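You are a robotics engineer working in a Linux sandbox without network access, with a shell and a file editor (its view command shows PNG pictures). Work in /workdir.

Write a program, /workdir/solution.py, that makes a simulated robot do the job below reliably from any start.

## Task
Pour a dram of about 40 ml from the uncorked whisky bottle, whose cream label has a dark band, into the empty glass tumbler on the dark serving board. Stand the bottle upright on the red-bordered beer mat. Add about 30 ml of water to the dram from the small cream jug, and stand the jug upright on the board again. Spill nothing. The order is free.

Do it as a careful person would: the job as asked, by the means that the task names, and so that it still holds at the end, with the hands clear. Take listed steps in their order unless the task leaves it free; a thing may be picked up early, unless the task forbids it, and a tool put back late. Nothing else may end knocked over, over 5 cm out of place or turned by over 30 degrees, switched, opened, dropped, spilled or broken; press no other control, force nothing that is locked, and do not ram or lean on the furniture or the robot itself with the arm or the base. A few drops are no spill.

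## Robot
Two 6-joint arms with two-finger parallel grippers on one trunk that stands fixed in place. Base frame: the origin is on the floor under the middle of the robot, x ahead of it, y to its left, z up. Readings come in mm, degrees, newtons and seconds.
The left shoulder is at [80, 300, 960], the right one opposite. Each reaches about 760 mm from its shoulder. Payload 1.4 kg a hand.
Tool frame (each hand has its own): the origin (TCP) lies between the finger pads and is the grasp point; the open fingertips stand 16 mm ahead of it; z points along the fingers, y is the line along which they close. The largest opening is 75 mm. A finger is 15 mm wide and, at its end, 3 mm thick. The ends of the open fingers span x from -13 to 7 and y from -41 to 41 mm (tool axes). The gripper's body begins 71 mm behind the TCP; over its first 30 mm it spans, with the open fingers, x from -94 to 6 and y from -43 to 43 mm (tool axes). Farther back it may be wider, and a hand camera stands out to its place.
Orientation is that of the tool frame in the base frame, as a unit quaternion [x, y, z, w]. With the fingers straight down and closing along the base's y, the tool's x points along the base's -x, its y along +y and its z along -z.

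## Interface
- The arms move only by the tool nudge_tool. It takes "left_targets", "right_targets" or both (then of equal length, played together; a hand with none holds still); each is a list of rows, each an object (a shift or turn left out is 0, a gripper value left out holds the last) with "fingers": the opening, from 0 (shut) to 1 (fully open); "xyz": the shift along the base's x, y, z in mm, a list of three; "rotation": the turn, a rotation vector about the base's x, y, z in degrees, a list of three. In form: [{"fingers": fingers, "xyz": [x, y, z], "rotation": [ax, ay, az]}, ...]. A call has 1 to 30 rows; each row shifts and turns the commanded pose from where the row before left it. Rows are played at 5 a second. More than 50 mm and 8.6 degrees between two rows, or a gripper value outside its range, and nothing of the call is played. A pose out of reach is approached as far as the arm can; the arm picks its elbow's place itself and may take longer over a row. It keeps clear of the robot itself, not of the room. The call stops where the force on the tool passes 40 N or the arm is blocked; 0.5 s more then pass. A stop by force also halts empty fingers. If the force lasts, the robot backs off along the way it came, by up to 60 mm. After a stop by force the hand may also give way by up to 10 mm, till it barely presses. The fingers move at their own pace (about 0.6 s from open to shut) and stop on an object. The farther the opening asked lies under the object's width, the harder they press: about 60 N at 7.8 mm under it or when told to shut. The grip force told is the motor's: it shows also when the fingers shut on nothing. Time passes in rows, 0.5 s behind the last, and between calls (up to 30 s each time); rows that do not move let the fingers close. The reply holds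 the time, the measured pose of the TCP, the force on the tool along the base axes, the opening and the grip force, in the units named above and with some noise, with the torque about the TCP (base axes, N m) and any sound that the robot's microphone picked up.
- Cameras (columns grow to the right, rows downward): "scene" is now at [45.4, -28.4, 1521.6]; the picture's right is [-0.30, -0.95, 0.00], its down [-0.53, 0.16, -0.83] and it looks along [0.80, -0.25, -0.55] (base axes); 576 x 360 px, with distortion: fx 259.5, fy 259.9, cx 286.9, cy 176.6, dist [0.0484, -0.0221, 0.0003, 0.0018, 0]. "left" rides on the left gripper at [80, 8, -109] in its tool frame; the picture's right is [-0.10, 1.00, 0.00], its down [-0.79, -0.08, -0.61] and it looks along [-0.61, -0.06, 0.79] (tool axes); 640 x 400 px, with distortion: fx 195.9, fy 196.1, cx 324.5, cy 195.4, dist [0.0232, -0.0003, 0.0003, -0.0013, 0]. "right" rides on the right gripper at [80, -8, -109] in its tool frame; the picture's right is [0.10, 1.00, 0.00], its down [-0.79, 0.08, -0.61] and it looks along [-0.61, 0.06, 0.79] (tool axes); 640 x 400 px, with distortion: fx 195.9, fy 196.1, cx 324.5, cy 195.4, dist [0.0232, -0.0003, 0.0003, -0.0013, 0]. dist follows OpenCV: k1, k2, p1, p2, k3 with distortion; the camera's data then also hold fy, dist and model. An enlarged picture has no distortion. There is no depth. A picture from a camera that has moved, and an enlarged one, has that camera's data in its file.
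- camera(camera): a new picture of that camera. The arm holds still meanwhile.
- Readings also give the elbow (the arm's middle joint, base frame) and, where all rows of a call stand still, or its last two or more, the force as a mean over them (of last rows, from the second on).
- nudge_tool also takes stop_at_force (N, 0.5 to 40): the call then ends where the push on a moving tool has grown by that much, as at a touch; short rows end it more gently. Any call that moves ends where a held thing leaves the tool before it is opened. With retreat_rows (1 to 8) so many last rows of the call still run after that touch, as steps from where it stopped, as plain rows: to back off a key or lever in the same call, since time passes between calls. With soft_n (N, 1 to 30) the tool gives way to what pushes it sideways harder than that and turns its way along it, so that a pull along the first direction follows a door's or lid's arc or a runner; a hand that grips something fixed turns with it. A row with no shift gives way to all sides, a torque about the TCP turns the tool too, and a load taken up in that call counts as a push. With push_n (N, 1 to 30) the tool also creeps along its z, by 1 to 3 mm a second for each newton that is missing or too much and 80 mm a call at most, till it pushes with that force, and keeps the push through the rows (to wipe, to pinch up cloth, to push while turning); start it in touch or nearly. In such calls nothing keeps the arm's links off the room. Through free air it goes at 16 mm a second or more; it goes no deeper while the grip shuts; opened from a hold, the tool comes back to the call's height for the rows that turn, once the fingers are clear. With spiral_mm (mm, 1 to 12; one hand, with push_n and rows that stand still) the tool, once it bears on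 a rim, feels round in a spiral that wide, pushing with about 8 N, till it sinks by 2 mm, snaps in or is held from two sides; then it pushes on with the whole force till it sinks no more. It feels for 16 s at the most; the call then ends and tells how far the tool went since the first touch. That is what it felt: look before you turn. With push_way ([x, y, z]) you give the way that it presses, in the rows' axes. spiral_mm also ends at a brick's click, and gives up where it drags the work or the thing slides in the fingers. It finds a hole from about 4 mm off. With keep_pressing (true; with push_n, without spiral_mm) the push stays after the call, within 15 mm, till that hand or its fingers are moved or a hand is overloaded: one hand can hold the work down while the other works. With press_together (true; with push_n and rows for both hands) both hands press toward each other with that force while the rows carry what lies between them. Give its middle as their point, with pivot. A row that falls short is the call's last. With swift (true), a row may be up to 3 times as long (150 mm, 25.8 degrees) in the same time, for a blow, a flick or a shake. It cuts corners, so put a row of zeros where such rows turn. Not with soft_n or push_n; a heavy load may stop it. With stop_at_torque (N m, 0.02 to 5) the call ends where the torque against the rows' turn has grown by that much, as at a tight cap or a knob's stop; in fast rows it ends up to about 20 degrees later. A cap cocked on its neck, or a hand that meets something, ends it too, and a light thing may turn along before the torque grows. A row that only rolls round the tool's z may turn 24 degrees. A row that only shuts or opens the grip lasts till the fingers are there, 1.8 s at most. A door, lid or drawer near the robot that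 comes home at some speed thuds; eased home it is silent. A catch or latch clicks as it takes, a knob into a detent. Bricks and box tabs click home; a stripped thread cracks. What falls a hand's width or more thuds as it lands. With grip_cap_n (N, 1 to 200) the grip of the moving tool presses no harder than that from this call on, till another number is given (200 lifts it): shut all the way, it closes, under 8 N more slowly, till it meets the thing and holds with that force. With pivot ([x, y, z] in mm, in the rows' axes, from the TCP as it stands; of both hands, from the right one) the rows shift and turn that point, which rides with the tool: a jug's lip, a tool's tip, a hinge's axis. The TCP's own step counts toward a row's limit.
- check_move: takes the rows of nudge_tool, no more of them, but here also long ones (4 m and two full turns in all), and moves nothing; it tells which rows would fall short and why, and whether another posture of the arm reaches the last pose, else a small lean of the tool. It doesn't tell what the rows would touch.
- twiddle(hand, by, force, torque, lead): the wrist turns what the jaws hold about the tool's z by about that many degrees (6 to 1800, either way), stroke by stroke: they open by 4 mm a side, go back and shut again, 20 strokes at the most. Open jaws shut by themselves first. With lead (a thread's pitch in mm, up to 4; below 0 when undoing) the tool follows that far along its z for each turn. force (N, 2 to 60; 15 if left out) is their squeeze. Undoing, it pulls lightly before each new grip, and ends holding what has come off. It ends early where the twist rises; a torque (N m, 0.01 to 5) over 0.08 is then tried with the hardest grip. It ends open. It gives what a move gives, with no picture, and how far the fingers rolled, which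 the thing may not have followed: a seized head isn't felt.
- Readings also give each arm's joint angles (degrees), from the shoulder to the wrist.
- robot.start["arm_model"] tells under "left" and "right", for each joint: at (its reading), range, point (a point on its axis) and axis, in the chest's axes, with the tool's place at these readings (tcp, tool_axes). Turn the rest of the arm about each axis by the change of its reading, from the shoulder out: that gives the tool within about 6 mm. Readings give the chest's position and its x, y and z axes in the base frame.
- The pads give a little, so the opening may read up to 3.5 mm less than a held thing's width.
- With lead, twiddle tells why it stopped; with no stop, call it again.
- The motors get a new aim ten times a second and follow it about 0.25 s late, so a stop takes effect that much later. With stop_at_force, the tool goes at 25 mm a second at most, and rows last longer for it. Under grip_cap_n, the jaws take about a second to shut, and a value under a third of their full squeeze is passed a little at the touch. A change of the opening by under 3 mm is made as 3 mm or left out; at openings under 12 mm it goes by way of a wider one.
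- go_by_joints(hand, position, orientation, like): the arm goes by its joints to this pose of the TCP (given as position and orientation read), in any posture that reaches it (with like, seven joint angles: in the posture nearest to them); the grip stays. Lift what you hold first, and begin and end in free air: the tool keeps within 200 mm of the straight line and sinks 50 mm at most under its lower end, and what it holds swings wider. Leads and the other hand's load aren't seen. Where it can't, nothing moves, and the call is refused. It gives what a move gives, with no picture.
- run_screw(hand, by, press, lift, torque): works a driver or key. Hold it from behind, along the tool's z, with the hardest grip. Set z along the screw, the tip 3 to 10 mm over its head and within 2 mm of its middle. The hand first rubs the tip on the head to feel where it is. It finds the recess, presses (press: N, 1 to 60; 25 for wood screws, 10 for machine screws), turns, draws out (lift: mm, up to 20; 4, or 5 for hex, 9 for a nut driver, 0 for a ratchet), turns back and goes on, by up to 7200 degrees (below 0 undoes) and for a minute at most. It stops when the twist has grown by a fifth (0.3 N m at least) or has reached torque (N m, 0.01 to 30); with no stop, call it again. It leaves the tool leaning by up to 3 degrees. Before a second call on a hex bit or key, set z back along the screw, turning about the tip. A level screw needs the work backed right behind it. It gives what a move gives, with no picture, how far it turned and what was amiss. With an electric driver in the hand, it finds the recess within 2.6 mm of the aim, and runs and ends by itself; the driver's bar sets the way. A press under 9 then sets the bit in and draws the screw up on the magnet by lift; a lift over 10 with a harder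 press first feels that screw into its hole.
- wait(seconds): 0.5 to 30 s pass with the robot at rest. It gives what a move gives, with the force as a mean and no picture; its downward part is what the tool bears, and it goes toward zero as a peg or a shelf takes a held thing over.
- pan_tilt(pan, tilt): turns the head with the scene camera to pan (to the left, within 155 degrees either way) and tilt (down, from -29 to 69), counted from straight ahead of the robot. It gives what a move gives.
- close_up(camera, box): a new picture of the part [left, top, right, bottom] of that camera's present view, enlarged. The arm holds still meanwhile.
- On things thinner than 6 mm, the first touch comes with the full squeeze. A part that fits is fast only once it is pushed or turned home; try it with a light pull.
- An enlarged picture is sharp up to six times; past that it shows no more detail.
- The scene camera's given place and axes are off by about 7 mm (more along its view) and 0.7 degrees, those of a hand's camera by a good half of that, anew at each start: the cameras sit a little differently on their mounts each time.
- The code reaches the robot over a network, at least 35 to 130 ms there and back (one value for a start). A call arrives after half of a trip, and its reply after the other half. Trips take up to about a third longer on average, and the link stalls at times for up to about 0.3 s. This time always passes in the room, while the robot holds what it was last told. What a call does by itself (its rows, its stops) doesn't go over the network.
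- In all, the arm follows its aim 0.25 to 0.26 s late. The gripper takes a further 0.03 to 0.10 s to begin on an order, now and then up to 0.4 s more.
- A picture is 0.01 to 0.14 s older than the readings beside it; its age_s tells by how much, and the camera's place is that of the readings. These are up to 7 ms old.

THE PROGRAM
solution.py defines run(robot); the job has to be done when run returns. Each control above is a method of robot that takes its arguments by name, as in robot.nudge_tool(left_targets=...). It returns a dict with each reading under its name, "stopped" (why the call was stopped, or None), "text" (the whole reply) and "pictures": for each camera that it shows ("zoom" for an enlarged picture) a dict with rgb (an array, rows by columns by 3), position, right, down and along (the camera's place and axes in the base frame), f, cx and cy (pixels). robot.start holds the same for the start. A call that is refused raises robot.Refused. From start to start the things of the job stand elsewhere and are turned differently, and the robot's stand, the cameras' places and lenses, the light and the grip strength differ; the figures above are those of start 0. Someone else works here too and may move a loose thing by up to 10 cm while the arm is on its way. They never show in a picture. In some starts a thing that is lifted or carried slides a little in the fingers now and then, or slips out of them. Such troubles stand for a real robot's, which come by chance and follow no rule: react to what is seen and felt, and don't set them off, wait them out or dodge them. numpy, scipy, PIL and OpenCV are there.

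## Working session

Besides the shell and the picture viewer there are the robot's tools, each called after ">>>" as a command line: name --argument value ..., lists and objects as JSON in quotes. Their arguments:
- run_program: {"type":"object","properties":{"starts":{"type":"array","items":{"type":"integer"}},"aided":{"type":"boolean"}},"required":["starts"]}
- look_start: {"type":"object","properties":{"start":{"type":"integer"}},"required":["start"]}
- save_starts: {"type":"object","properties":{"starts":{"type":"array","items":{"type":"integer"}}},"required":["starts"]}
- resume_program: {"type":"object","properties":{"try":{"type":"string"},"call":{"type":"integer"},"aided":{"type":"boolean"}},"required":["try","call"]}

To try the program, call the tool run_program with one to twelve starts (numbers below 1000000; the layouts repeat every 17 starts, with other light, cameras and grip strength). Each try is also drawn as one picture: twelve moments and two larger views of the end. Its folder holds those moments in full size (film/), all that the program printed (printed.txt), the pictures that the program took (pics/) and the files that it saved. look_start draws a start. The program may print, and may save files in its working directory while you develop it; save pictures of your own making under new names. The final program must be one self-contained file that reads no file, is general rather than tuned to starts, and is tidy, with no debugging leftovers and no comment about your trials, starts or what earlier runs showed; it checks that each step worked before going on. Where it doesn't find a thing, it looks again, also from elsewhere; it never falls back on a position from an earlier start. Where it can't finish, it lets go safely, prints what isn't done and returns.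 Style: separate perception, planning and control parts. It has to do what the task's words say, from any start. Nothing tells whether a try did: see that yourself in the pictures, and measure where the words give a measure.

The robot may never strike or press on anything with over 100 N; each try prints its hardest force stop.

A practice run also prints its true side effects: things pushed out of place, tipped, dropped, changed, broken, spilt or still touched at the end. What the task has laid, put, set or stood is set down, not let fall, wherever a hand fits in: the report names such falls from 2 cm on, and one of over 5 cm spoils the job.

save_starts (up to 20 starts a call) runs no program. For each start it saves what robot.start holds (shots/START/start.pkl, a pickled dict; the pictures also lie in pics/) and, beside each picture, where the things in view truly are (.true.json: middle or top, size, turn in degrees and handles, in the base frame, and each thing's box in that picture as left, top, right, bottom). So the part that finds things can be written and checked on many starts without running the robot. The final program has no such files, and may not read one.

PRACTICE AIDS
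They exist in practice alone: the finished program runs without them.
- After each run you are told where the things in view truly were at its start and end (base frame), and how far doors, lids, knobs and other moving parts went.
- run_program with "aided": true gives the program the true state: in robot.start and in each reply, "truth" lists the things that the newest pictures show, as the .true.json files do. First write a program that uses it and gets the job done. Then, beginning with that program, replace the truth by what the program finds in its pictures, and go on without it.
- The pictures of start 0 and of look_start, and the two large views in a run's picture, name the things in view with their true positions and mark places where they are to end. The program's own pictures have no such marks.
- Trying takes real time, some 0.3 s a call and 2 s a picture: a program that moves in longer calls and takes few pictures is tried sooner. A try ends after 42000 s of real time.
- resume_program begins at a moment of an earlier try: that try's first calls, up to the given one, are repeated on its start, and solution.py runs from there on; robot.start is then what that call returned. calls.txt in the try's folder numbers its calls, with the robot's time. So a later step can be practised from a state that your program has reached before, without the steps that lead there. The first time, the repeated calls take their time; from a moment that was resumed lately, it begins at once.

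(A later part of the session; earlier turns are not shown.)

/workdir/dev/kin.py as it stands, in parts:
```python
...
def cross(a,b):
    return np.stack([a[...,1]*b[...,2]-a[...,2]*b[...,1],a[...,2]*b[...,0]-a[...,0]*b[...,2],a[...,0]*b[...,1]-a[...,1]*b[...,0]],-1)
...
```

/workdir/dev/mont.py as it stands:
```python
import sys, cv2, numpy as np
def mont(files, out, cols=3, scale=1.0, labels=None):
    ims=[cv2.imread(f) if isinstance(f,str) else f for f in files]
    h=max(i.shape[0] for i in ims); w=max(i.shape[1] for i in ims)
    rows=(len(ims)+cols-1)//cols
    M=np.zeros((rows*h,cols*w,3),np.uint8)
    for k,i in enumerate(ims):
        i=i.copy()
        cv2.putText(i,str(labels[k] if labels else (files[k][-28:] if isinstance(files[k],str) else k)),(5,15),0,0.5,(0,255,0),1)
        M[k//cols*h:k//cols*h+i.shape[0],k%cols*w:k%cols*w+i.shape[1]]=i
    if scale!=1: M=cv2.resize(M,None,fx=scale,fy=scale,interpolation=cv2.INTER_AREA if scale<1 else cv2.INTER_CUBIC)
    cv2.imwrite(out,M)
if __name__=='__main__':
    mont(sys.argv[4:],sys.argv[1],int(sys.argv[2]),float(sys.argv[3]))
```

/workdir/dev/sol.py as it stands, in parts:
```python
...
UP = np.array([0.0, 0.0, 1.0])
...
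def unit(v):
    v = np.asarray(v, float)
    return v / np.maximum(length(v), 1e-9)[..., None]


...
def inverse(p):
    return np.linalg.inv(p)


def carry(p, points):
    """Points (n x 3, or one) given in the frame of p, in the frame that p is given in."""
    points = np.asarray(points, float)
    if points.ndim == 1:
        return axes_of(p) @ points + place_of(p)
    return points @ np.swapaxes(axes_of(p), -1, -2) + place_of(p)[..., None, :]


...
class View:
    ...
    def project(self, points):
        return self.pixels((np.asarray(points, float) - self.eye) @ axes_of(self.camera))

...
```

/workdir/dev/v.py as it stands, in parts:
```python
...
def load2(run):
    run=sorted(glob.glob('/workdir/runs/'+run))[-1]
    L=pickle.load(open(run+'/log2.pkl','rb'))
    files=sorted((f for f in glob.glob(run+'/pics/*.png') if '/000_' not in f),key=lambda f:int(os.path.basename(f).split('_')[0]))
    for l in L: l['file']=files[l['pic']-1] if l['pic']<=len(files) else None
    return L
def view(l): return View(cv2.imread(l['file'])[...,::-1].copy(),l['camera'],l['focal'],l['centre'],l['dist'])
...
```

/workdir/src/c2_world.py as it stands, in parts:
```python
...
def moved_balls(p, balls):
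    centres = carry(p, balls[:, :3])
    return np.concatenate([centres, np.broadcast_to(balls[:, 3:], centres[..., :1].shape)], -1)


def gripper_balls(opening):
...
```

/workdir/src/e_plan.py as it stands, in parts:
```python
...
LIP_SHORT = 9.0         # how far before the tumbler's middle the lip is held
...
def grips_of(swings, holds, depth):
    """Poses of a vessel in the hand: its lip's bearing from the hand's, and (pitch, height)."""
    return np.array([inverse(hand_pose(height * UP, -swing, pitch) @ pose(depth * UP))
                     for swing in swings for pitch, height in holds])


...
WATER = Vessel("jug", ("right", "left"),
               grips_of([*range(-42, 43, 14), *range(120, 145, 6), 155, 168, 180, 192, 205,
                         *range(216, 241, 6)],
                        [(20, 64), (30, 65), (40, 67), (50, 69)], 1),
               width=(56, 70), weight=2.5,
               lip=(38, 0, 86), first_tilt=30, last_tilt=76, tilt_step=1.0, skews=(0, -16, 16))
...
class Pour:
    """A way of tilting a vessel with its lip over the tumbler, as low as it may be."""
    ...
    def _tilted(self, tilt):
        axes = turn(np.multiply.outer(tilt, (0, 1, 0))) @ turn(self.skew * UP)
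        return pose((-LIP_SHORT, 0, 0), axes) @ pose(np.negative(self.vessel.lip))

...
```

```bash
cd /workdir/dev && cat tools.py && python3 - <<'E'
from v import *
for r in('014_start2','014_start4','014_start5'):
    L=load2(r); print(r,[(l['n'],l['cam'][0]) for l in L if l['tag'].endswith('pour')])
E
cat ../runs/014_start2/printed.txt; ls ../runs/014_start2 ../runs/014_start2/film
```

```text
import sys,glob,pickle,os,time,types
import numpy as np, cv2
np.set_printoptions(precision=2,suppress=True,linewidth=200)
src=''.join(open(f).read() for f in sorted(glob.glob('/workdir/src/*.py')))
open('/workdir/dev/sol.py','w').write(src)
import sol
from sol import *
from mont import mont
def load(run):
    run=glob.glob('/workdir/runs/'+run)[0]
    L=pickle.load(open(run+'/log.pkl','rb'))
    files=sorted((f for f in glob.glob(run+'/pics/*.png') if '/000_' not in f),key=lambda f:int(os.path.basename(f).split('_')[0])); k=0
    for l in L:
        l['views']={}
        for c,p in l['pics'].items():
            if l['n']==0: f=f'{run}/pics/000_{c}.png'
            else:
                if k>=len(files): continue
                f=files[k]; k+=1
            l['file']=f
            l['views'][c]=l['view']=View.of(dict(p,rgb=cv2.imread(f)[...,::-1].copy()))
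    return L
NAMES={'serving board':'board','beer mat':'mat','whisky bottle':'bottle','medium tumbler':'tumbler','water jug':'jug','glass jar':'jar','dasher bottle':'dasher'}
def truth(T):
    out={}
    for k,t in T.items():
        if k not in NAMES: continue
        n=NAMES[k]; p=np.r_[t['centre'][:2],(903 if n in('board','mat','bottle') else 931)]; y=t['yaw']
        if n=='board': y+=90
        if n=='jug': y+=180; p+=16*compass(y)
        out[n]=standing(p,y)
    return out
def draw(v,things,k=1,gamma=.6,im=None):
    if im is None: im=cv2.resize(((v.rgb[...,::-1]/255.)**gamma*255).astype(np.uint8),None,fx=k,fy=k,interpolation=cv2.INTER_CUBIC)
    for n,P in things.items():
        o=outline_in(v,n,P); s=v.match(o,P)[0]
        for (u,w),q in zip((v.project(carry(P,o[:,:3]))+.5)*k-.5,s):
            if abs(u)<5000 and abs(w)<5000: cv2.circle(im,(int(u*16),int(w*16)),12 if k>1 else 6,(0,255,0) if q>.3 else (255,0,255),-1,cv2.LINE_AA,4)
    return im
014_start2 [(39, 'r'), (41, 'r'), (43, 'r'), (45, 'r'), (47, 'r'), (49, 'r'), (51, 'r'), (53, 'r'), (55, 'r'), (57, 'r'), (59, 'r'), (61, 'r'), (63, 'r'), (65, 'r'), (72, 'r'), (74, 'r'), (76, 'r'), (78, 'r'), (80, 'r'), (82, 'r'), (84, 'r'), (86, 'r'), (88, 'r'), (90, 'r'), (92, 'r'), (94, 'r'), (96, 'r'), (98, 'r'), (105, 'r'), (107, 'r'), (109, 'r'), (111, 'r'), (113, 'r'), (115, 'r'), (117, 'r'), (119, 'r'), (121, 'r'), (123, 'r'), (124, 'r'), (126, 'r'), (127, 'r'), (129, 'r'), (130, 'r'), (132, 'r'), (133, 'r'), (135, 'r'), (136, 'r'), (138, 'r'), (139, 'r'), (141, 'r'), (142, 'r'), (143, 's'), (145, 'r'), (146, 'r'), (148, 'r'), (149, 'r'), (151, 'r'), (153, 'r'), (207, 'l'), (209, 'l'), (211, 'l'), (213, 'l'), (215, 'l'), (217, 'l'), (219, 'l'), (221, 'l'), (223, 'l'), (225, 'l'), (227, 'l'), (229, 'l'), (231, 'l'),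 (233, 'l'), (234, 'l'), (236, 'l'), (237, 'l'), (239, 'l'), (240, 'l'), (242, 'l'), (243, 'l'), (245, 'l'), (246, 'l'), (248, 'l'), (249, 'l'), (251, 'l'), (252, 'l'), (253, 's'), (255, 'l'), (256, 'l'), (258, 'l'), (259, 'l'), (261, 'l'), (262, 'l'), (264, 'l'), (265, 'l'), (267, 'l'), (268, 'l'), (270, 'l'), (271, 'l'), (273, 'l'), (274, 'l'), (276, 'l'), (277, 'l'), (279, 'l'), (281, 'l')]
014_start4 [(42, 'r'), (44, 'r'), (46, 'r'), (48, 'r'), (50, 'r'), (52, 'r'), (54, 'r'), (56, 'r'), (58, 'r'), (60, 'r'), (62, 'r'), (64, 'r'), (66, 'r'), (68, 'r'), (74, 'r'), (76, 'r'), (78, 'r'), (80, 'r'), (82, 'r'), (84, 'r'), (86, 'r'), (88, 'r'), (90, 'r'), (92, 'r'), (94, 'r'), (96, 'r'), (98, 'r'), (100, 'r'), (106, 'r'), (108, 'r'), (110, 'r'), (112, 'r'), (114, 'r'), (116, 'r'), (118, 'r'), (120, 'r'), (121, 'r'), (123, 'r'), (124, 'r'), (126, 'r'), (127, 'r'), (129, 'r'), (130, 'r'), (132, 'r'), (133, 'r'), (135, 'r'), (136, 'r'), (138, 'r'), (139, 'r'), (140, 's'), (142, 'r'), (143, 'r'), (145, 'r'), (146, 'r'), (148, 'r'), (150, 'r'), (203, 'l'), (205, 'l'), (207, 'l'), (209, 'l'), (211, 'l'), (213, 'l'), (214, 'l'), (216, 'l'), (217, 'l'), (219, 'l'), (220, 'l'), (222, 'l'), (223, 'l'), (225, 'l'), (226, 'l'), (228, 'l'), (229, 'l'), (231, 'l'), (232, 'l'), (233, 's'), (235, 'l'), (236, 'l'), (238, 'l'), (239, 'l'), (241, 'l'), (242, 'l'), (244, 'l'), (245, 'l'), (247, 'l'), (248, 'l'), (250, 'l'), (251, 'l'), (253, 'l'), (254, 'l'), (256, 'l'), (257, 'l'), (259, 'l'), (261, 'l')]
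014_start5 [(41, 'r'), (43, 'r'), (45, 'r'), (47, 'r'), (49, 'r'), (51, 'r'), (53, 'r'), (55, 'r'), (57, 'r'), (59, 'r'), (61, 'r'), (63, 'r'), (65, 'r'), (67, 'r'), (74, 'r'), (76, 'r'), (78, 'r'), (80, 'r'), (82, 'r'), (84, 'r'), (86, 'r'), (88, 'r'), (90, 'r'), (92, 'r'), (94, 'r'), (96, 'r'), (98, 'r'), (100, 'r'), (107, 'r'), (109, 'r'), (111, 'r'), (113, 'r'), (115, 'r'), (117, 'r'), (119, 'r'), (121, 'r'), (123, 'r'), (124, 'r'), (126, 'r'), (127, 'r'), (129, 'r'), (130, 'r'), (132, 'r'), (133, 'r'), (135, 'r'), (136, 'r'), (138, 'r'), (139, 'r'), (141, 'r'), (142, 'r'), (143, 's'), (145, 'r'), (146, 'r'), (148, 'r'), (149, 'r'), (151, 'r'), (153, 'r'), (219, 'l'), (221, 'l'), (223, 'l'), (225, 'l'), (227, 'l'), (229, 'l'), (231, 'l'), (233, 'l'), (235, 'l'), (237, 'l'), (239, 'l'), (241, 'l'), (243, 'l'), (245, 'l'), (252, 'l'), (254, 'l'), (255, 'l'), (257, 'l'), (258, 'l'), (260, 'l'), (261, 'l'), (263, 'l'), (264, 'l'), (266, 'l'), (267, 'l'), (269, 'l'), (270, 'l'), (272, 'l'), (273, 'l'), (274, 's'), (276, 'l'), (277, 'l'), (279, 'l'), (280, 'l'), (282, 'l'), (283, 'l'), (285, 'l'), (286, 'l'), (288, 'l'), (289, 'l'), (291, 'l'), (292, 'l'), (294, 'l'), (295, 'l'), (297, 'l'), (298, 'l'), (300, 'l'), (302, 'l')]
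onset 94.60000000000011
onset 44.0
../runs/014_start2:
calls.txt
film
film.png
log2.pkl
pics
printed.txt
solution.py
trace.txt

../runs/014_start2/film:
00_0s.png
01_17s.png
02_37s.png
03_55s.png
04_73s.png
05_91s.png
06_115s.png
07_136s.png
08_165s.png
09_198s.png
10_235s.png
11_274s.png
```

```bash
cd /workdir/dev && python3 v.py 014_start2 4 0.75 raw 121 124 130 136 142 143 149 151 153 231 237 243 && cp m1.png m2.png && python3 v.py 014_start2 4 0.75 raw 246 249 252 253 256 262 268 274 276 277 279 281
```

```text
(no output)
```

View /workdir/dev/m2.png

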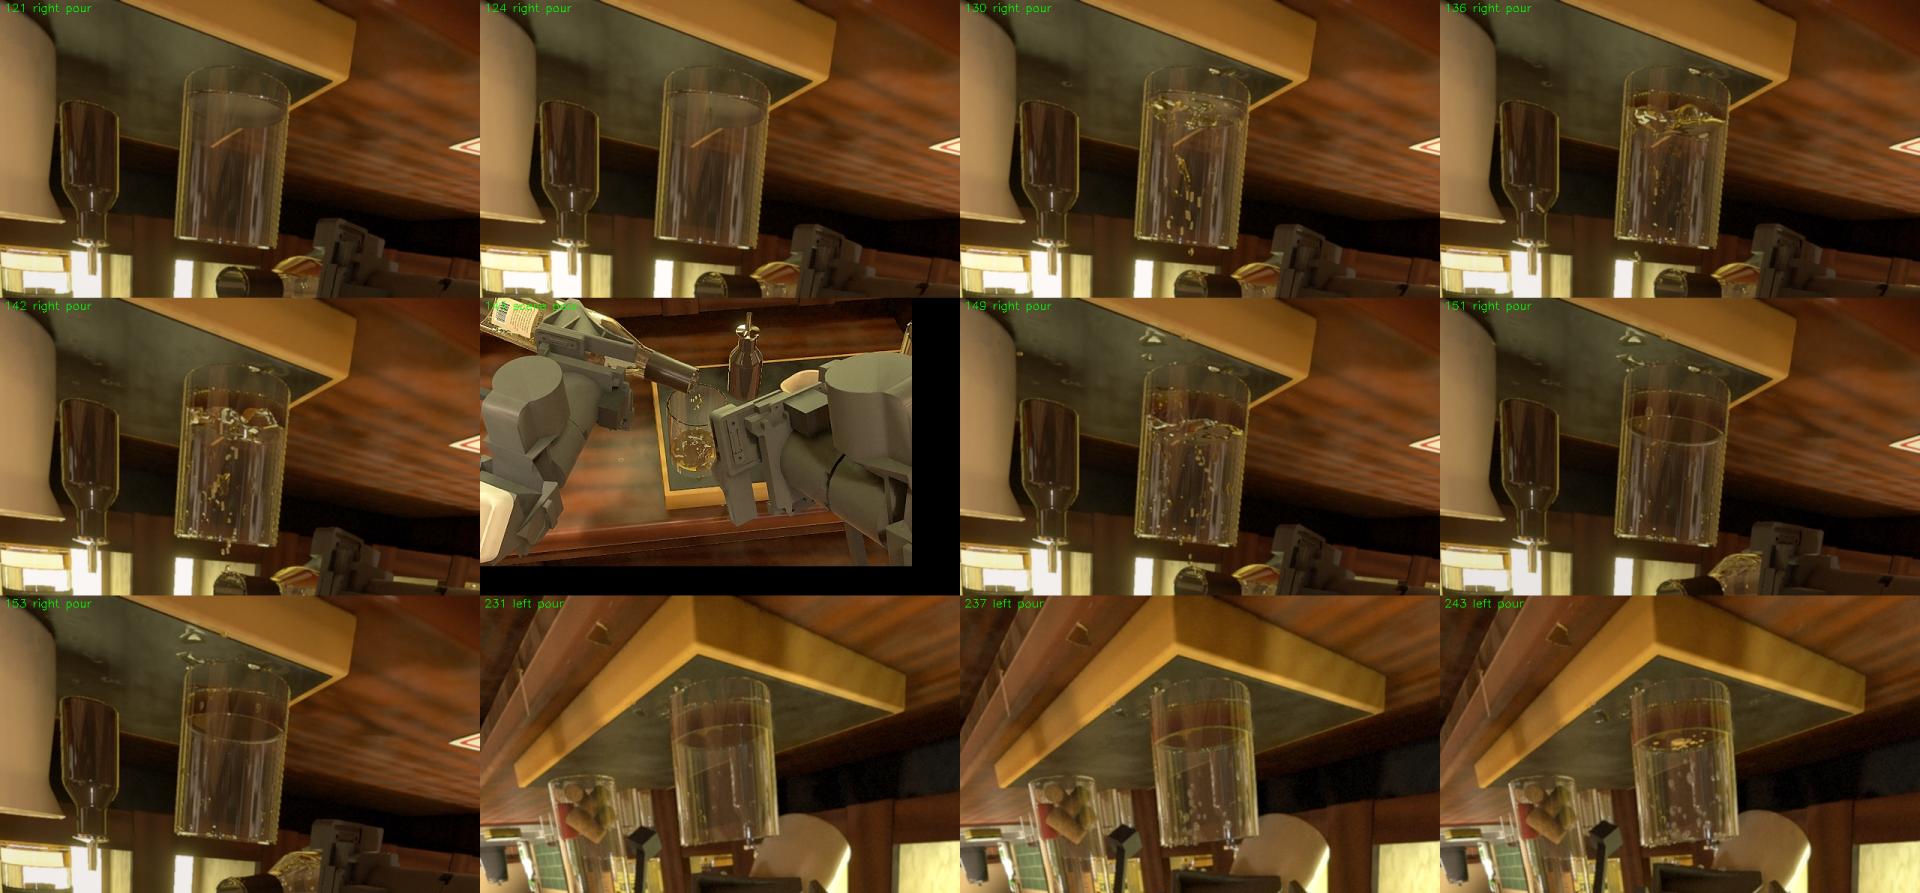

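View /workdir/dev/m1.png

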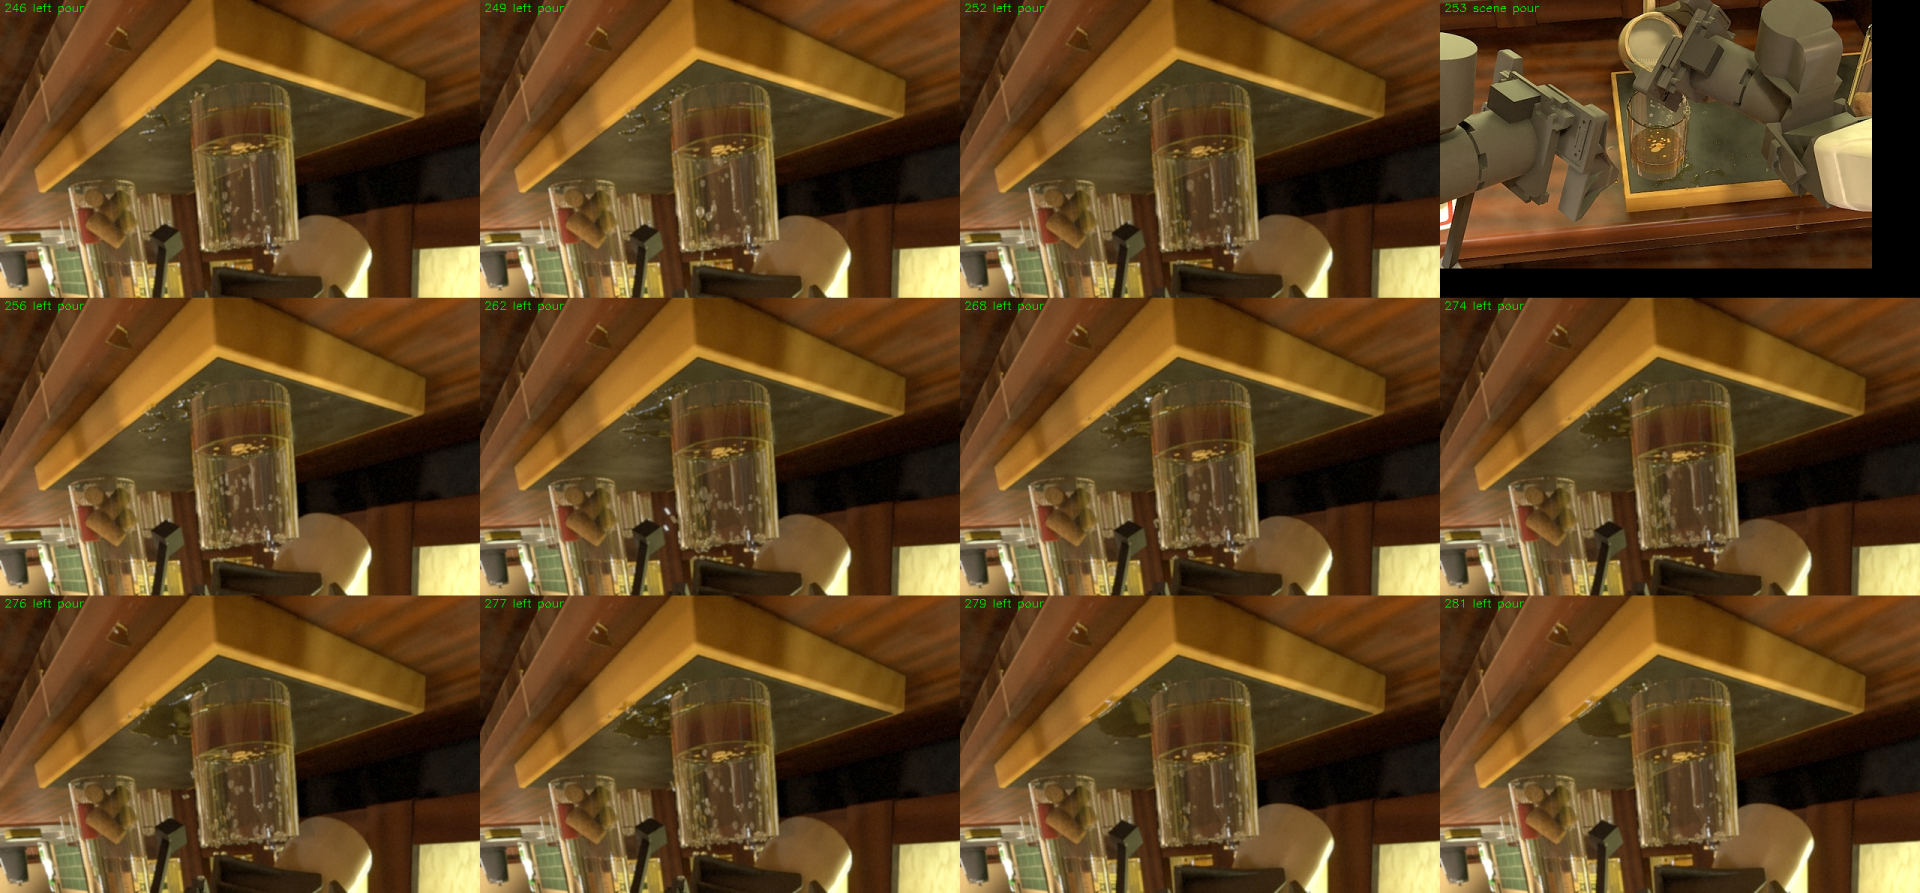

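```bash
cd /workdir/dev && cat > z.py <<'E'
from v import *
# z.py run cols scale n...   upright crops round the tumbler
def crop(l,size=(300,420),span=150,zc=65,gamma=.75):
    v=view(l); T=l['things']['tumbler']; c=carry(T,zc*UP); a=unit(c-v.eye); r=unit(np.cross(a,UP)); d=np.cross(a,r)
    k=span/size[1]; u,w=np.meshgrid((np.arange(size[0])-size[0]/2)*k,(np.arange(size[1])-size[1]/2)*k)
    P=c+u[...,None]*r+w[...,None]*d
    im=cv2.remap(v.rgb,v.project(P).astype(np.float32),None,cv2.INTER_CUBIC)
    return ((im[...,::-1]/255.)**gamma*255).astype(np.uint8)
if __name__=='__main__':
    L=load2(sys.argv[1]); cols=int(sys.argv[2]); W,H,span,zc=[int(x) for x in sys.argv[3].split(',')]
    def ok(l,p):
        if '-' in p: a,b=p.split('-'); return int(a)<=l['n']<=int(b)
        return p==str(l['n'])
    sel=[l for l in L if any(ok(l,p) for p in sys.argv[4:])]
    mont([crop(l,(W,H),span,zc) for l in sel],'m1.png',cols,1,[f"{l['n']} {l['t']:.1f}" for l in sel])
E
python3 z.py 014_start2 4 480,620,220,75 143 130 142 149 253 243 262 276
```

```text
(no output)
```

View /workdir/dev/m1.png

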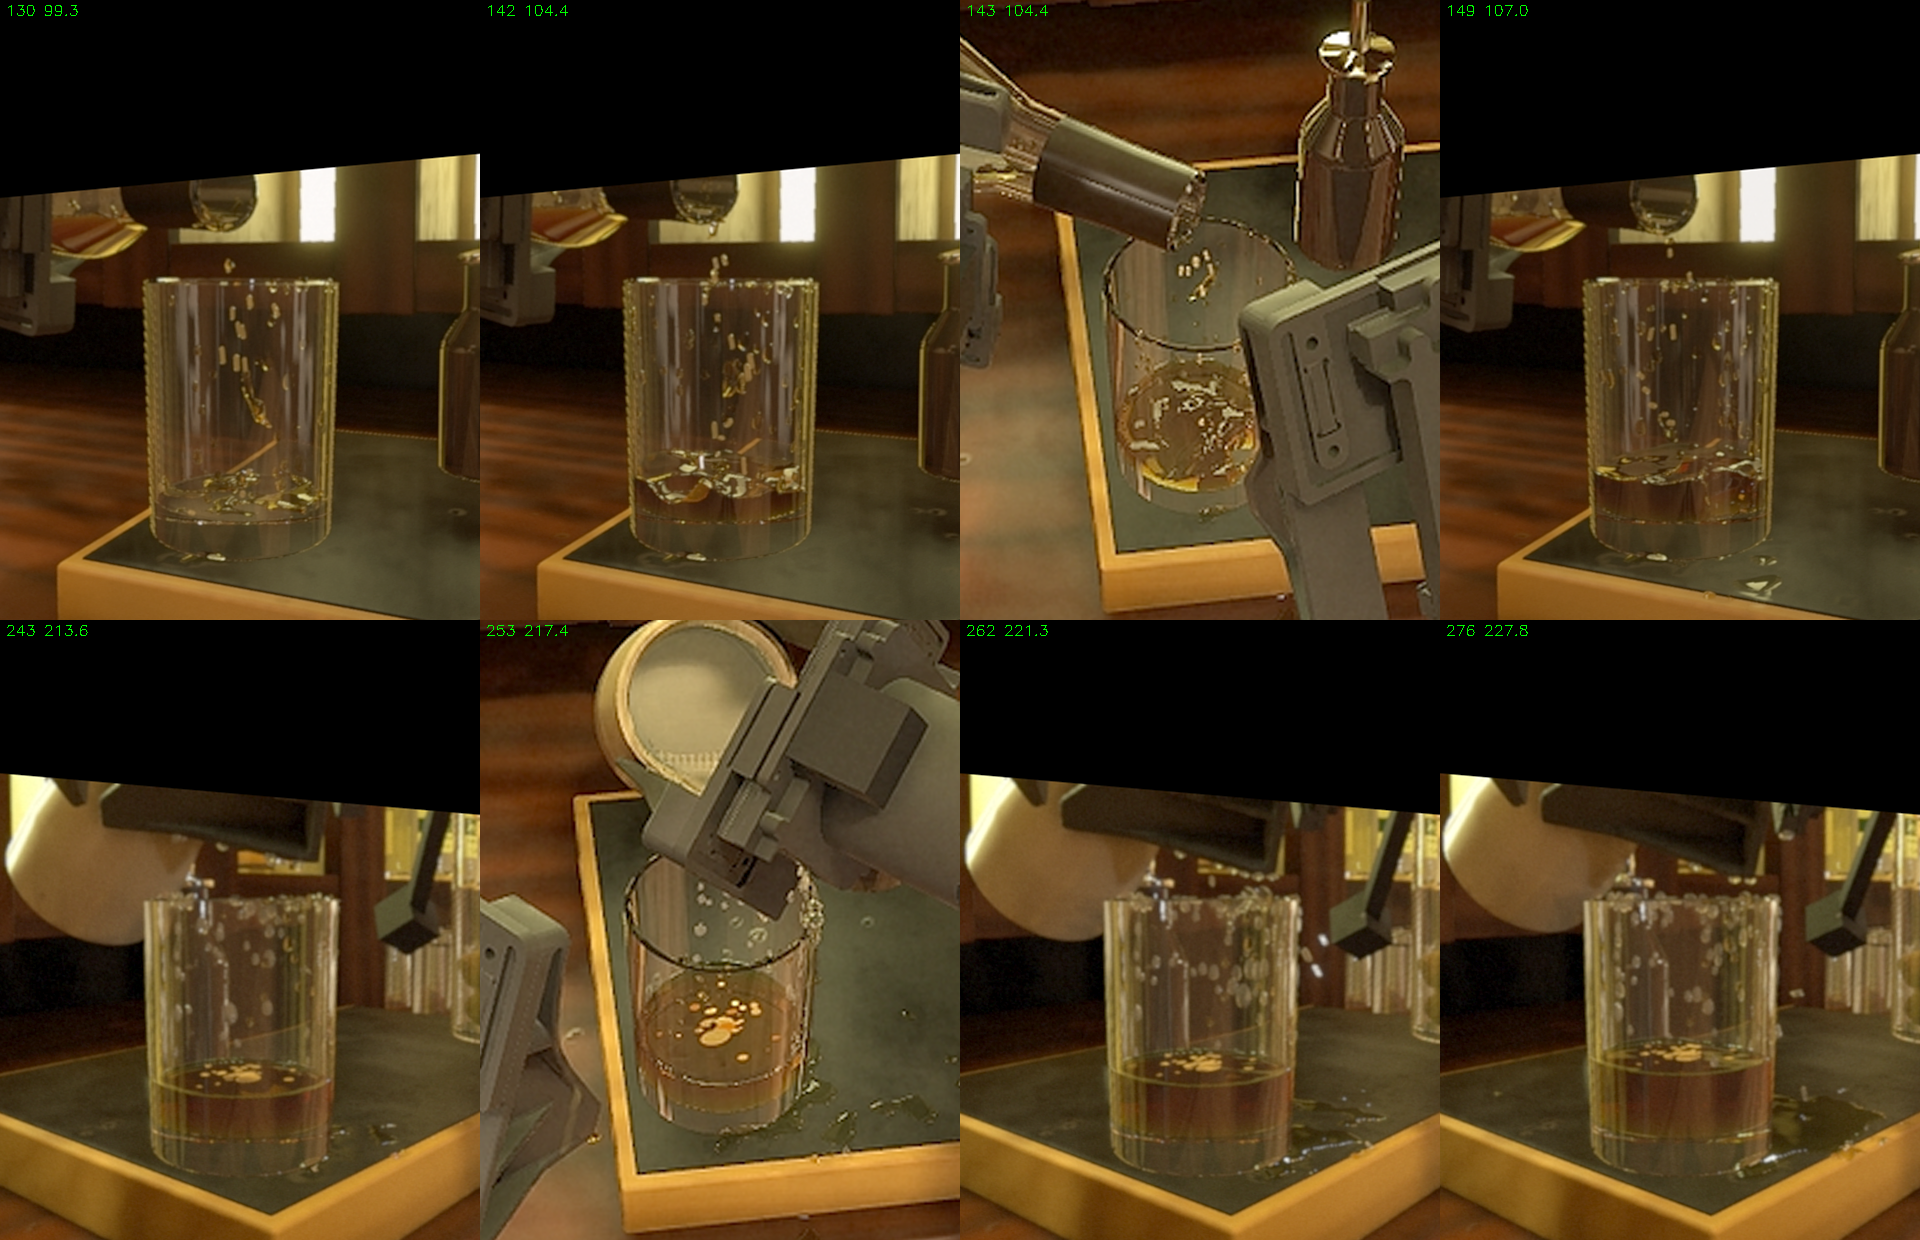

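```bash
cd /workdir/dev && python3 z.py 014_start4 6 320,400,160,55 130 139 140 146 150 213 229 233 245 251 257 261 && cp m1.png m2.png;  python3 z.py 014_start5 6 320,400,160,55 133 142 143 149 153 264 273 274 283 292 298 302; python3 -c "
import cv2,numpy as np
cv2.imwrite('m1.png',np.vstack([cv2.imread('m2.png'),cv2.imread('m1.png')]))"; grep -h -E "take|pour |watch" ../runs/014_start{2,4,5}/trace.txt
```

```text
 10    9.4 take left [ 635.5  179.6 1022.3] h-14 p10 d -90  dt 0.02
 27   32.0 pour 246.00 0 [45.8 24.2 20.7 17.4 17.1 16.7 16.3] dt 0.01
 27   32.0 watch [ 432.6  -67.3 1051.5] h30 p22 dt 0.52
175  143.9 take right [ 576.5 -144.   995.5] h-41 p30 d 126  dt 3.85
192  170.8 pour 186.00 0 [65.4 48.5 37.7 35.2 38.1 40.9 45.1] dt 0.03
192  170.8 watch [ 450.9   70.1 1051.6] h-42 p22 dt 0.51
 10   10.1 take left [ 577.5   79.1 1022.3] h-26 p10 d -90  dt 0.02
 29   37.3 pour 246.00 0 [45.8 24.2 20.7 17.4 17.1 16.7 16.3] dt 0.01
 29   37.3 watch [ 431.  -121.3 1053.5] h22 p22 dt 0.52
173  152.0 take right [ 560.  -199.   995.5] h25 p30 d 28  dt 2.40
191  179.8 pour 102.00 -16 [66.9 49.8 39.1 30.8 24.3 19.2 14.9] dt 0.01
191  179.8 watch [ 411.8   40.5 1062.4] h-42 p22 dt 0.40
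 10   10.7 take left [ 709.6  116.8 1022.3] h-18 p10 d -90  dt 0.02
 28   36.2 pour 246.00 0 [45.8 24.2 20.7 17.4 17.1 16.7 16.3] dt 0.01
 28   36.2 watch [ 486.1  -66.7 1051.8] h22 p22 dt 0.50
180  159.3 take right [ 598.7 -135.4  995.5] h-34 p30 d 126  dt 3.69
206  200.2 pour 180.00 0 [65.4 48.5 37.7 38.7 41.7 47.  52.6] dt 0.02
206  200.2 watch [ 461.8   74.8 1073. ] h-34 p22 dt 0.39
```

View /workdir/dev/m1.png

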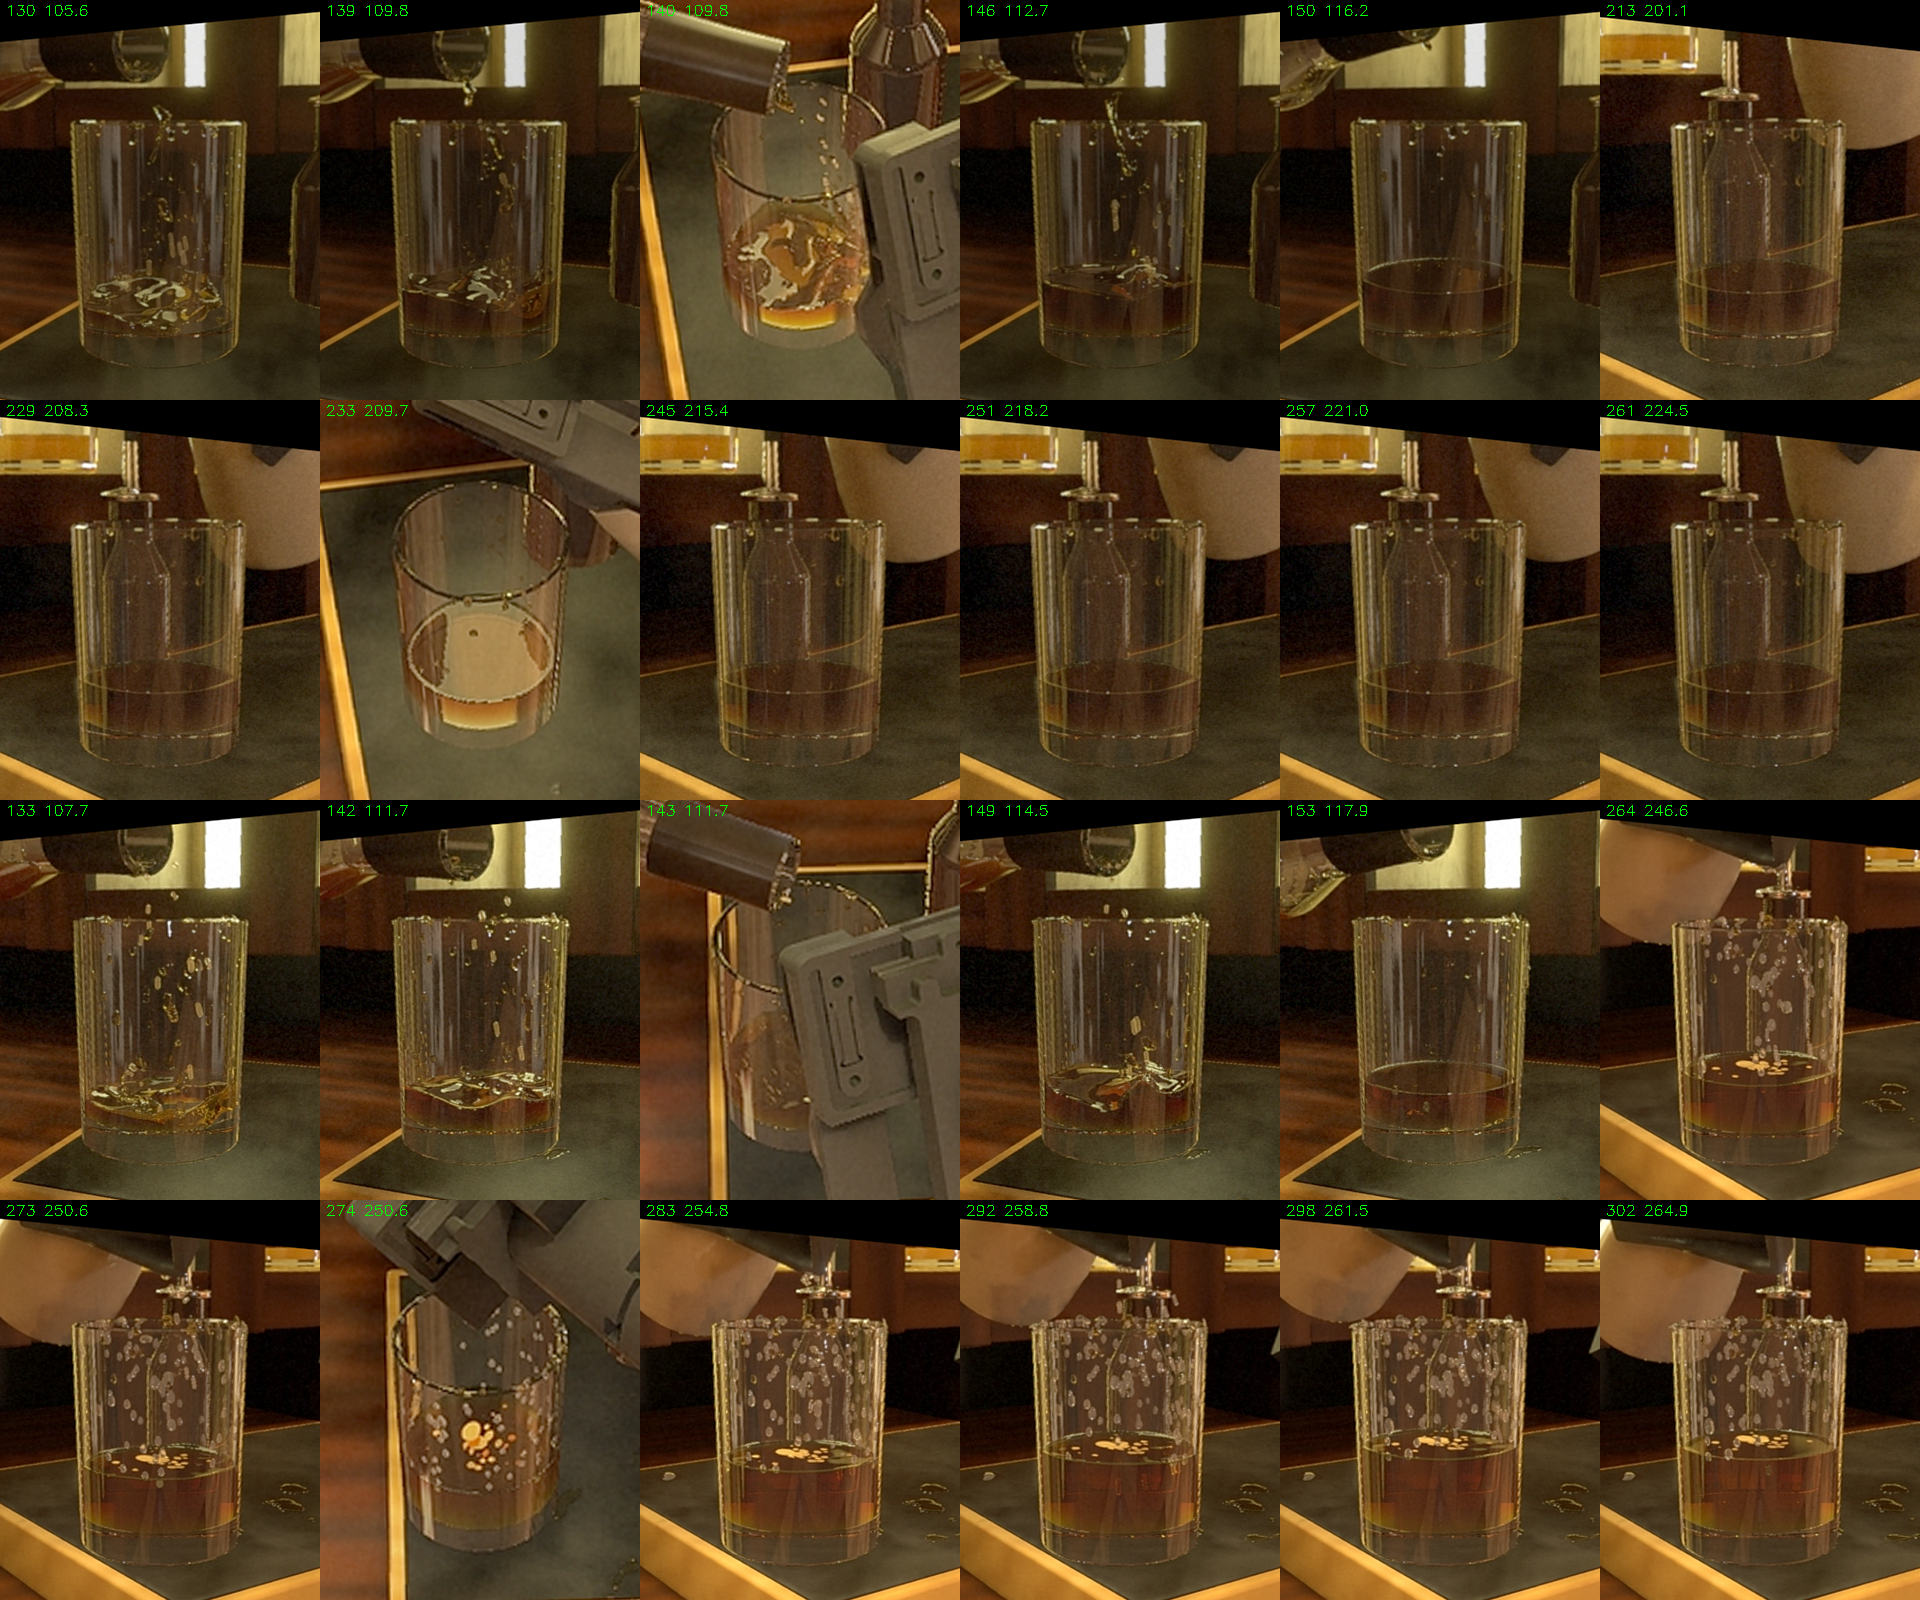

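```bash
cd /workdir/dev && python3 - <<'E'
from tools import *
sw=[*range(-42, 43, 14), *range(120, 145, 6), 155, 168, 180]
t=np.linspace(0,.09,12)
for skew in(0,-16,16):
  print('skew',skew)
  for s in sw:
    row=[]
    for hold in [(20, 64), (30, 65), (40, 67), (50, 69)]:
        g=grips_of([s],[hold],1)[0]; p=Pour(WATER,g,skew,0,0)
        B=moved_balls(p._tilted(p.tilts[6:]),moved_balls(inverse(g),gripper_balls(62)))
        S=np.vstack([np.c_[v*t-LIP_SHORT,0*t,-4905*t*t] for v in(0,200,400)])
        c=min((cdist(S,b[:,:3])-b[:,3]).min() for b in B)
        row.append(f"{c:5.1f} H{p.heights[[6,12,18]].round().astype(int)}")
    print(s,*row)
E
grep -A3 -E "^14[6-9] " ../runs/014_start2/trace.txt | cut -c1-150 | head; grep -E "^(27[5-9]|28[0-3]) " ../runs/014_start2/trace.txt | cut -c1-150;  grep -E "^(9[0-9]|1[0-4][0-9]) " ../runs/014_start4/trace.txt | cut -c1-110
```

```text
skew 0
-42  23.5 H[43 30 21]  21.7 H[43 30 21]  18.7 H[43 30 21]  15.8 H[43 30 21]
-28  31.0 H[43 30 21]  29.3 H[43 30 21]  27.0 H[43 30 21]  24.4 H[43 30 21]
-14  38.2 H[43 30 21]  36.7 H[43 30 21]  34.9 H[43 30 21]  32.5 H[43 30 21]
0  44.9 H[43 30 21]  43.7 H[43 30 21]  42.2 H[43 30 21]  40.1 H[43 30 21]
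14  38.2 H[43 30 21]  36.7 H[43 30 21]  34.9 H[43 30 21]  32.5 H[43 30 21]
28  31.0 H[43 30 21]  29.3 H[43 30 21]  27.0 H[43 30 21]  24.4 H[43 30 21]
42  23.5 H[43 30 21]  21.7 H[43 30 21]  18.7 H[43 30 21]  15.8 H[43 30 21]
120  -5.0 H[43 44 47]  -4.3 H[43 36 41]  -5.1 H[43 30 34]  -4.9 H[43 30 27]
126  -6.3 H[43 46 51]  -5.2 H[43 38 42]  -7.4 H[43 30 35]  -4.4 H[43 30 27]
132  -7.2 H[43 49 57]  -8.4 H[43 38 46]  -8.6 H[43 30 35]  -0.3 H[43 30 27]
138  -9.0 H[44 53 61] -11.3 H[43 40 49]  -6.2 H[43 30 35]   4.4 H[43 30 26]
144  -7.5 H[47 56 63]  -4.8 H[43 42 51]  -0.5 H[43 30 37]   8.7 H[43 30 25]
155 -16.6 H[125 127 118] -11.4 H[101 114 117]   3.8 H[ 43  89 104]  17.3 H[43 30 77]
168  -4.5 H[138 142 140]  -2.2 H[122 131 134]   8.6 H[ 93 113 124]  21.4 H[ 43  83 106]
180 -17.7 H[140 144 143]  -9.7 H[125 133 137]   5.6 H[ 99 118 126]  16.3 H[ 43  91 111]
skew -16
-42  23.5 H[44 31 22]  21.7 H[44 31 22]  18.7 H[44 31 22]  15.8 H[44 31 22]
-28  31.0 H[44 31 22]  29.3 H[44 31 22]  27.0 H[44 31 22]  24.4 H[44 31 22]
-14  38.2 H[44 31 22]  36.7 H[44 31 22]  34.9 H[44 31 22]  32.5 H[44 31 22]
0  44.8 H[44 31 22]  43.7 H[44 31 22]  42.2 H[44 31 22]  40.1 H[44 31 22]
14  37.3 H[44 31 22]  36.7 H[44 31 22]  34.9 H[44 31 22]  32.5 H[44 31 22]
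28  29.3 H[44 31 22]  29.2 H[44 31 22]  27.0 H[44 31 22]  24.4 H[44 31 22]
42  22.2 H[44 31 25]  21.3 H[44 31 25]  18.7 H[44 31 24]  15.8 H[44 31 23]
120  -6.2 H[44 50 59]  -5.0 H[44 40 47]  -6.3 H[44 31 36]  -5.3 H[44 31 28]
126  -8.4 H[45 54 63]  -7.7 H[44 40 50]  -8.5 H[44 31 36]  -2.1 H[44 31 27]
132 -10.5 H[47 57 65] -10.7 H[44 43 53]  -6.4 H[44 31 38]   2.5 H[44 31 25]
138  -6.4 H[107 109  66]  -6.0 H[44 44 54]  -0.8 H[44 31 38]   6.9 H[44 31 23]
144 -13.1 H[128 132 125] -11.0 H[102 118 123]   3.1 H[ 44  90 109]  11.4 H[44 31 76]
155 -10.7 H[140 144 142]  -6.0 H[122 133 137]   6.9 H[ 90 114 126]  19.3 H[ 44  80 106]
168 -13.9 H[141 145 144]  -8.5 H[126 134 138]   6.0 H[ 99 119 127]  17.5 H[ 44  91 112]
180  -9.5 H[138 141 140]  -6.5 H[121 130 134]   6.4 H[ 94 113 123]  20.1 H[ 44  84 106]
skew 16
-42  22.2 H[44 31 25]  21.3 H[44 31 25]  18.7 H[44 31 24]  15.8 H[44 31 23]
-28  29.3 H[44 31 22]  29.2 H[44 31 22]  27.0 H[44 31 22]  24.4 H[44 31 22]
-14  37.3 H[44 31 22]  36.7 H[44 31 22]  34.9 H[44 31 22]  32.5 H[44 31 22]
0  44.8 H[44 31 22]  43.7 H[44 31 22]  42.2 H[44 31 22]  40.1 H[44 31 22]
14  38.2 H[44 31 22]  36.7 H[44 31 22]  34.9 H[44 31 22]  32.5 H[44 31 22]
28  31.0 H[44 31 22]  29.3 H[44 31 22]  27.0 H[44 31 22]  24.4 H[44 31 22]
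42  23.5 H[44 31 22]  21.7 H[44 31 22]  18.7 H[44 31 22]  15.8 H[44 31 22]
120  -3.3 H[44 38 41]  -5.5 H[44 31 35]  -3.6 H[44 31 30]  -5.2 H[44 31 24]
126  -5.9 H[44 41 44]  -4.9 H[44 34 38]  -5.4 H[44 31 32]  -5.5 H[44 31 26]
132  -7.6 H[44 44 47]  -5.3 H[44 36 41]  -8.4 H[44 31 34]  -3.2 H[44 31 27]
138  -7.8 H[44 46 52]  -7.3 H[44 38 43]  -8.7 H[44 31 35]   1.3 H[44 31 28]
144  -7.9 H[44 50 57] -11.2 H[44 39 46]  -5.9 H[44 31 36]   4.4 H[44 31 28]
155  -4.9 H[47 55 63]  -6.6 H[44 42 51]   3.5 H[44 31 37]  12.8 H[44 31 27]
168 -15.9 H[127 128 121]  -9.2 H[105 116 119]   5.8 H[ 44  94 107]  20.4 H[44 31 84]
180  -9.5 H[138 141 140]  -6.5 H[121 130 134]   6.4 H[ 94 113 123]  20.1 H[ 44  84 106]
147  107.0   follow left 1 [ 612.7  132.6 1071.1] miss [ 0.3  0.6 -0.9 -0.   0.2  0.1] bias [-0.2  0.3 -0.1 -0.6  0.1 -0.1] w 5.77 o 64.50
150  108.7   follow left 3 [ 614.3  136.1 1045.5] miss [-1.2  1.1  8.  -0.3 -1.   0.1] bias [-0.1 -0.3 -0.  -0.9  0.1  0.1] w 5.77 o 64.50
154  113.7   follow left 12 [ 611.8  130.6 1021.4] miss [-0.9 -0.6 -6.6  0.4  0.8 -0.2] bias [-0.2 -0.   0.2 -0.7  0.   0.1] w 5.77 o 64.50
155  115.1   follow left 2 [ 611.   130.  1024.8] miss [ 1.3 -0.7 -0.4 -0.1 -0.1  0. ] bias [-0.2  0.3 -0.1 -0.8  0.   0.1] w 5.77 o 64.50
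275  227.8   follow right 1 [ 595.5   -4.7 1071.8] miss [ 0.3 -1.8 -0.1  0.1 -0.  -0. ] bias [-0.1 -0.1  0.   0.5  0.1 -0.1] w 2.74 o 61.20
278  229.5   follow right 3 [ 598.    -4.4 1071.5] miss [ 1.1  1.3 -4.3 -0.2  0.4  0. ] bias [-0.   0.4 -0.2  0.6  0.1 -0.1] w 2.74 o 61.20
282  234.5   follow right 12 [ 599.4   -4.3 1086. ] miss [-1.5 -0.3  4.3  0.2 -0.3  0.2] bias [-0.1 -0.  -0.1  0.6  0.3 -0. ] w 2.74 o 61.20
283  235.9   follow right 2 [ 597.9   -4.6 1100.2] miss [ 0.4 -0.3 -4.   0.2  0.  -0.2] bias [-0.1 -0.   0.6 -0.4  0.2  0.2] w 2.74 o 61.20
283  235.9 > stand
283  235.9 stand [ 563.3 -148.2  931. ] y132 l0.0 dt 0.06
283  235.9 route right [ 598.   -5. 1136.] [ 563. -148. 1136.] [ 563. -148. 1057.] dt 0.22
101   90.2 locate left [ 0.1  0.7 -0.1 -0.1  0.   0.2] err [ 0.4 -0.2  0.5 -0.6 -2.   0.7  5.  -3.4  1.   0.1]
104   90.2 fit bottle [-0.3  0.   0.3  0.  -0.5 -0. ] score 0.48 [('s', 0.62, 0.83), ('l', 0.27, 0.24), ('r', 
105   92.3   follow left 1 [ 627.3   66.  1044.7] miss [-0.6 -0.5 -1.5  0.4  0.4 -0. ] bias [-0.   0.5  0.3  0
107   93.6   follow left 1 [ 627.3   65.9 1046.5] miss [-0.3  0.3  1.5 -0.1 -0.  -0.1] bias [ 0.1  0.3  0.3  0
109   94.9   follow left 1 [ 627.2   65.8 1048.4] miss [-0.2  0.5  2.  -0.1 -0.5  0.2] bias [ 0.   0.3  0.4 -0
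111   96.2   follow left 1 [ 627.2   65.7 1050.2] miss [ 0.4 -0.1 -0.3 -0.1  0.3  0. ] bias [-0.   0.3  0.2  0
113   97.5   follow left 1 [ 627.1   65.5 1052.1] miss [ 0.4  0.1  0.4 -0.3 -0.2  0.1] bias [-0.   0.4  0.1 -0
115   98.8   follow left 1 [ 627.    65.3 1053.9] miss [ 0.4 -0.1 -3.4  0.3  0.6 -0.1] bias [-0.   0.5  0.1  0
117  100.1   follow left 1 [ 626.9   65.1 1055.8] miss [-0.   0.9  0.8  0.1 -0.2  0.1] bias [ 0.   0.4  0.2  0
119  101.4   follow left 1 [ 626.8   64.9 1057.6] miss [ 0.1  0.8 -1.8  0.2  0.2  0.1] bias [ 0.1  0.5  0.3  0
122  102.8   follow left 1 [ 626.7   64.7 1058.7] miss [ 0.  -1.7  0.2  0.1 -0.  -0.4] bias [-0.   0.5  0.2  0
125  104.2   follow left 1 [ 626.7   64.6 1059.8] miss [ 0.5  0.4 -0.4  0.3  0.1  0.1] bias [ 0.   0.6  0.1  0
128  105.6   follow left 1 [ 626.6   64.4 1060.9] miss [ 0.   0.4  0.2 -0.3 -0.   0.2] bias [-0.   0.6  0.1  0
131  107.0   follow left 1 [ 626.5   64.2 1062. ] miss [-0.1  0.3 -0.3  0.1 -0.   0.1] bias [-0.   0.6  0.1  0
134  108.4   follow left 1 [ 626.4   64.1 1063.1] miss [ 0.6  0.3  1.6 -0.  -0.1 -0. ] bias [ 0.   0.6 -0.   0
137  109.8   follow left 1 [ 626.4   63.9 1064.2] miss [ 0.3  0.7  1.   0.  -0.1  0.1] bias [ 0.1  0.5 -0.1  0
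141  111.3   follow left 1 [ 626.3   63.7 1065.3] miss [-0.1  1.2  0.   0.1 -0.   0.1] bias [ 0.1  0.5  0.1  0
144  112.7   follow left 1 [ 626.2   63.5 1066.4] miss [-0.2  0.4 -0.4  0.   0.1  0.2] bias [0.1 0.4 0.1 0.3 0
147  114.5   follow left 3 [ 627.4   66.2 1040.6] miss [-0.5  1.5 13.1 -1.  -1.6 -0.1] bias [ 0.2 -0.3  0.1 -0
```

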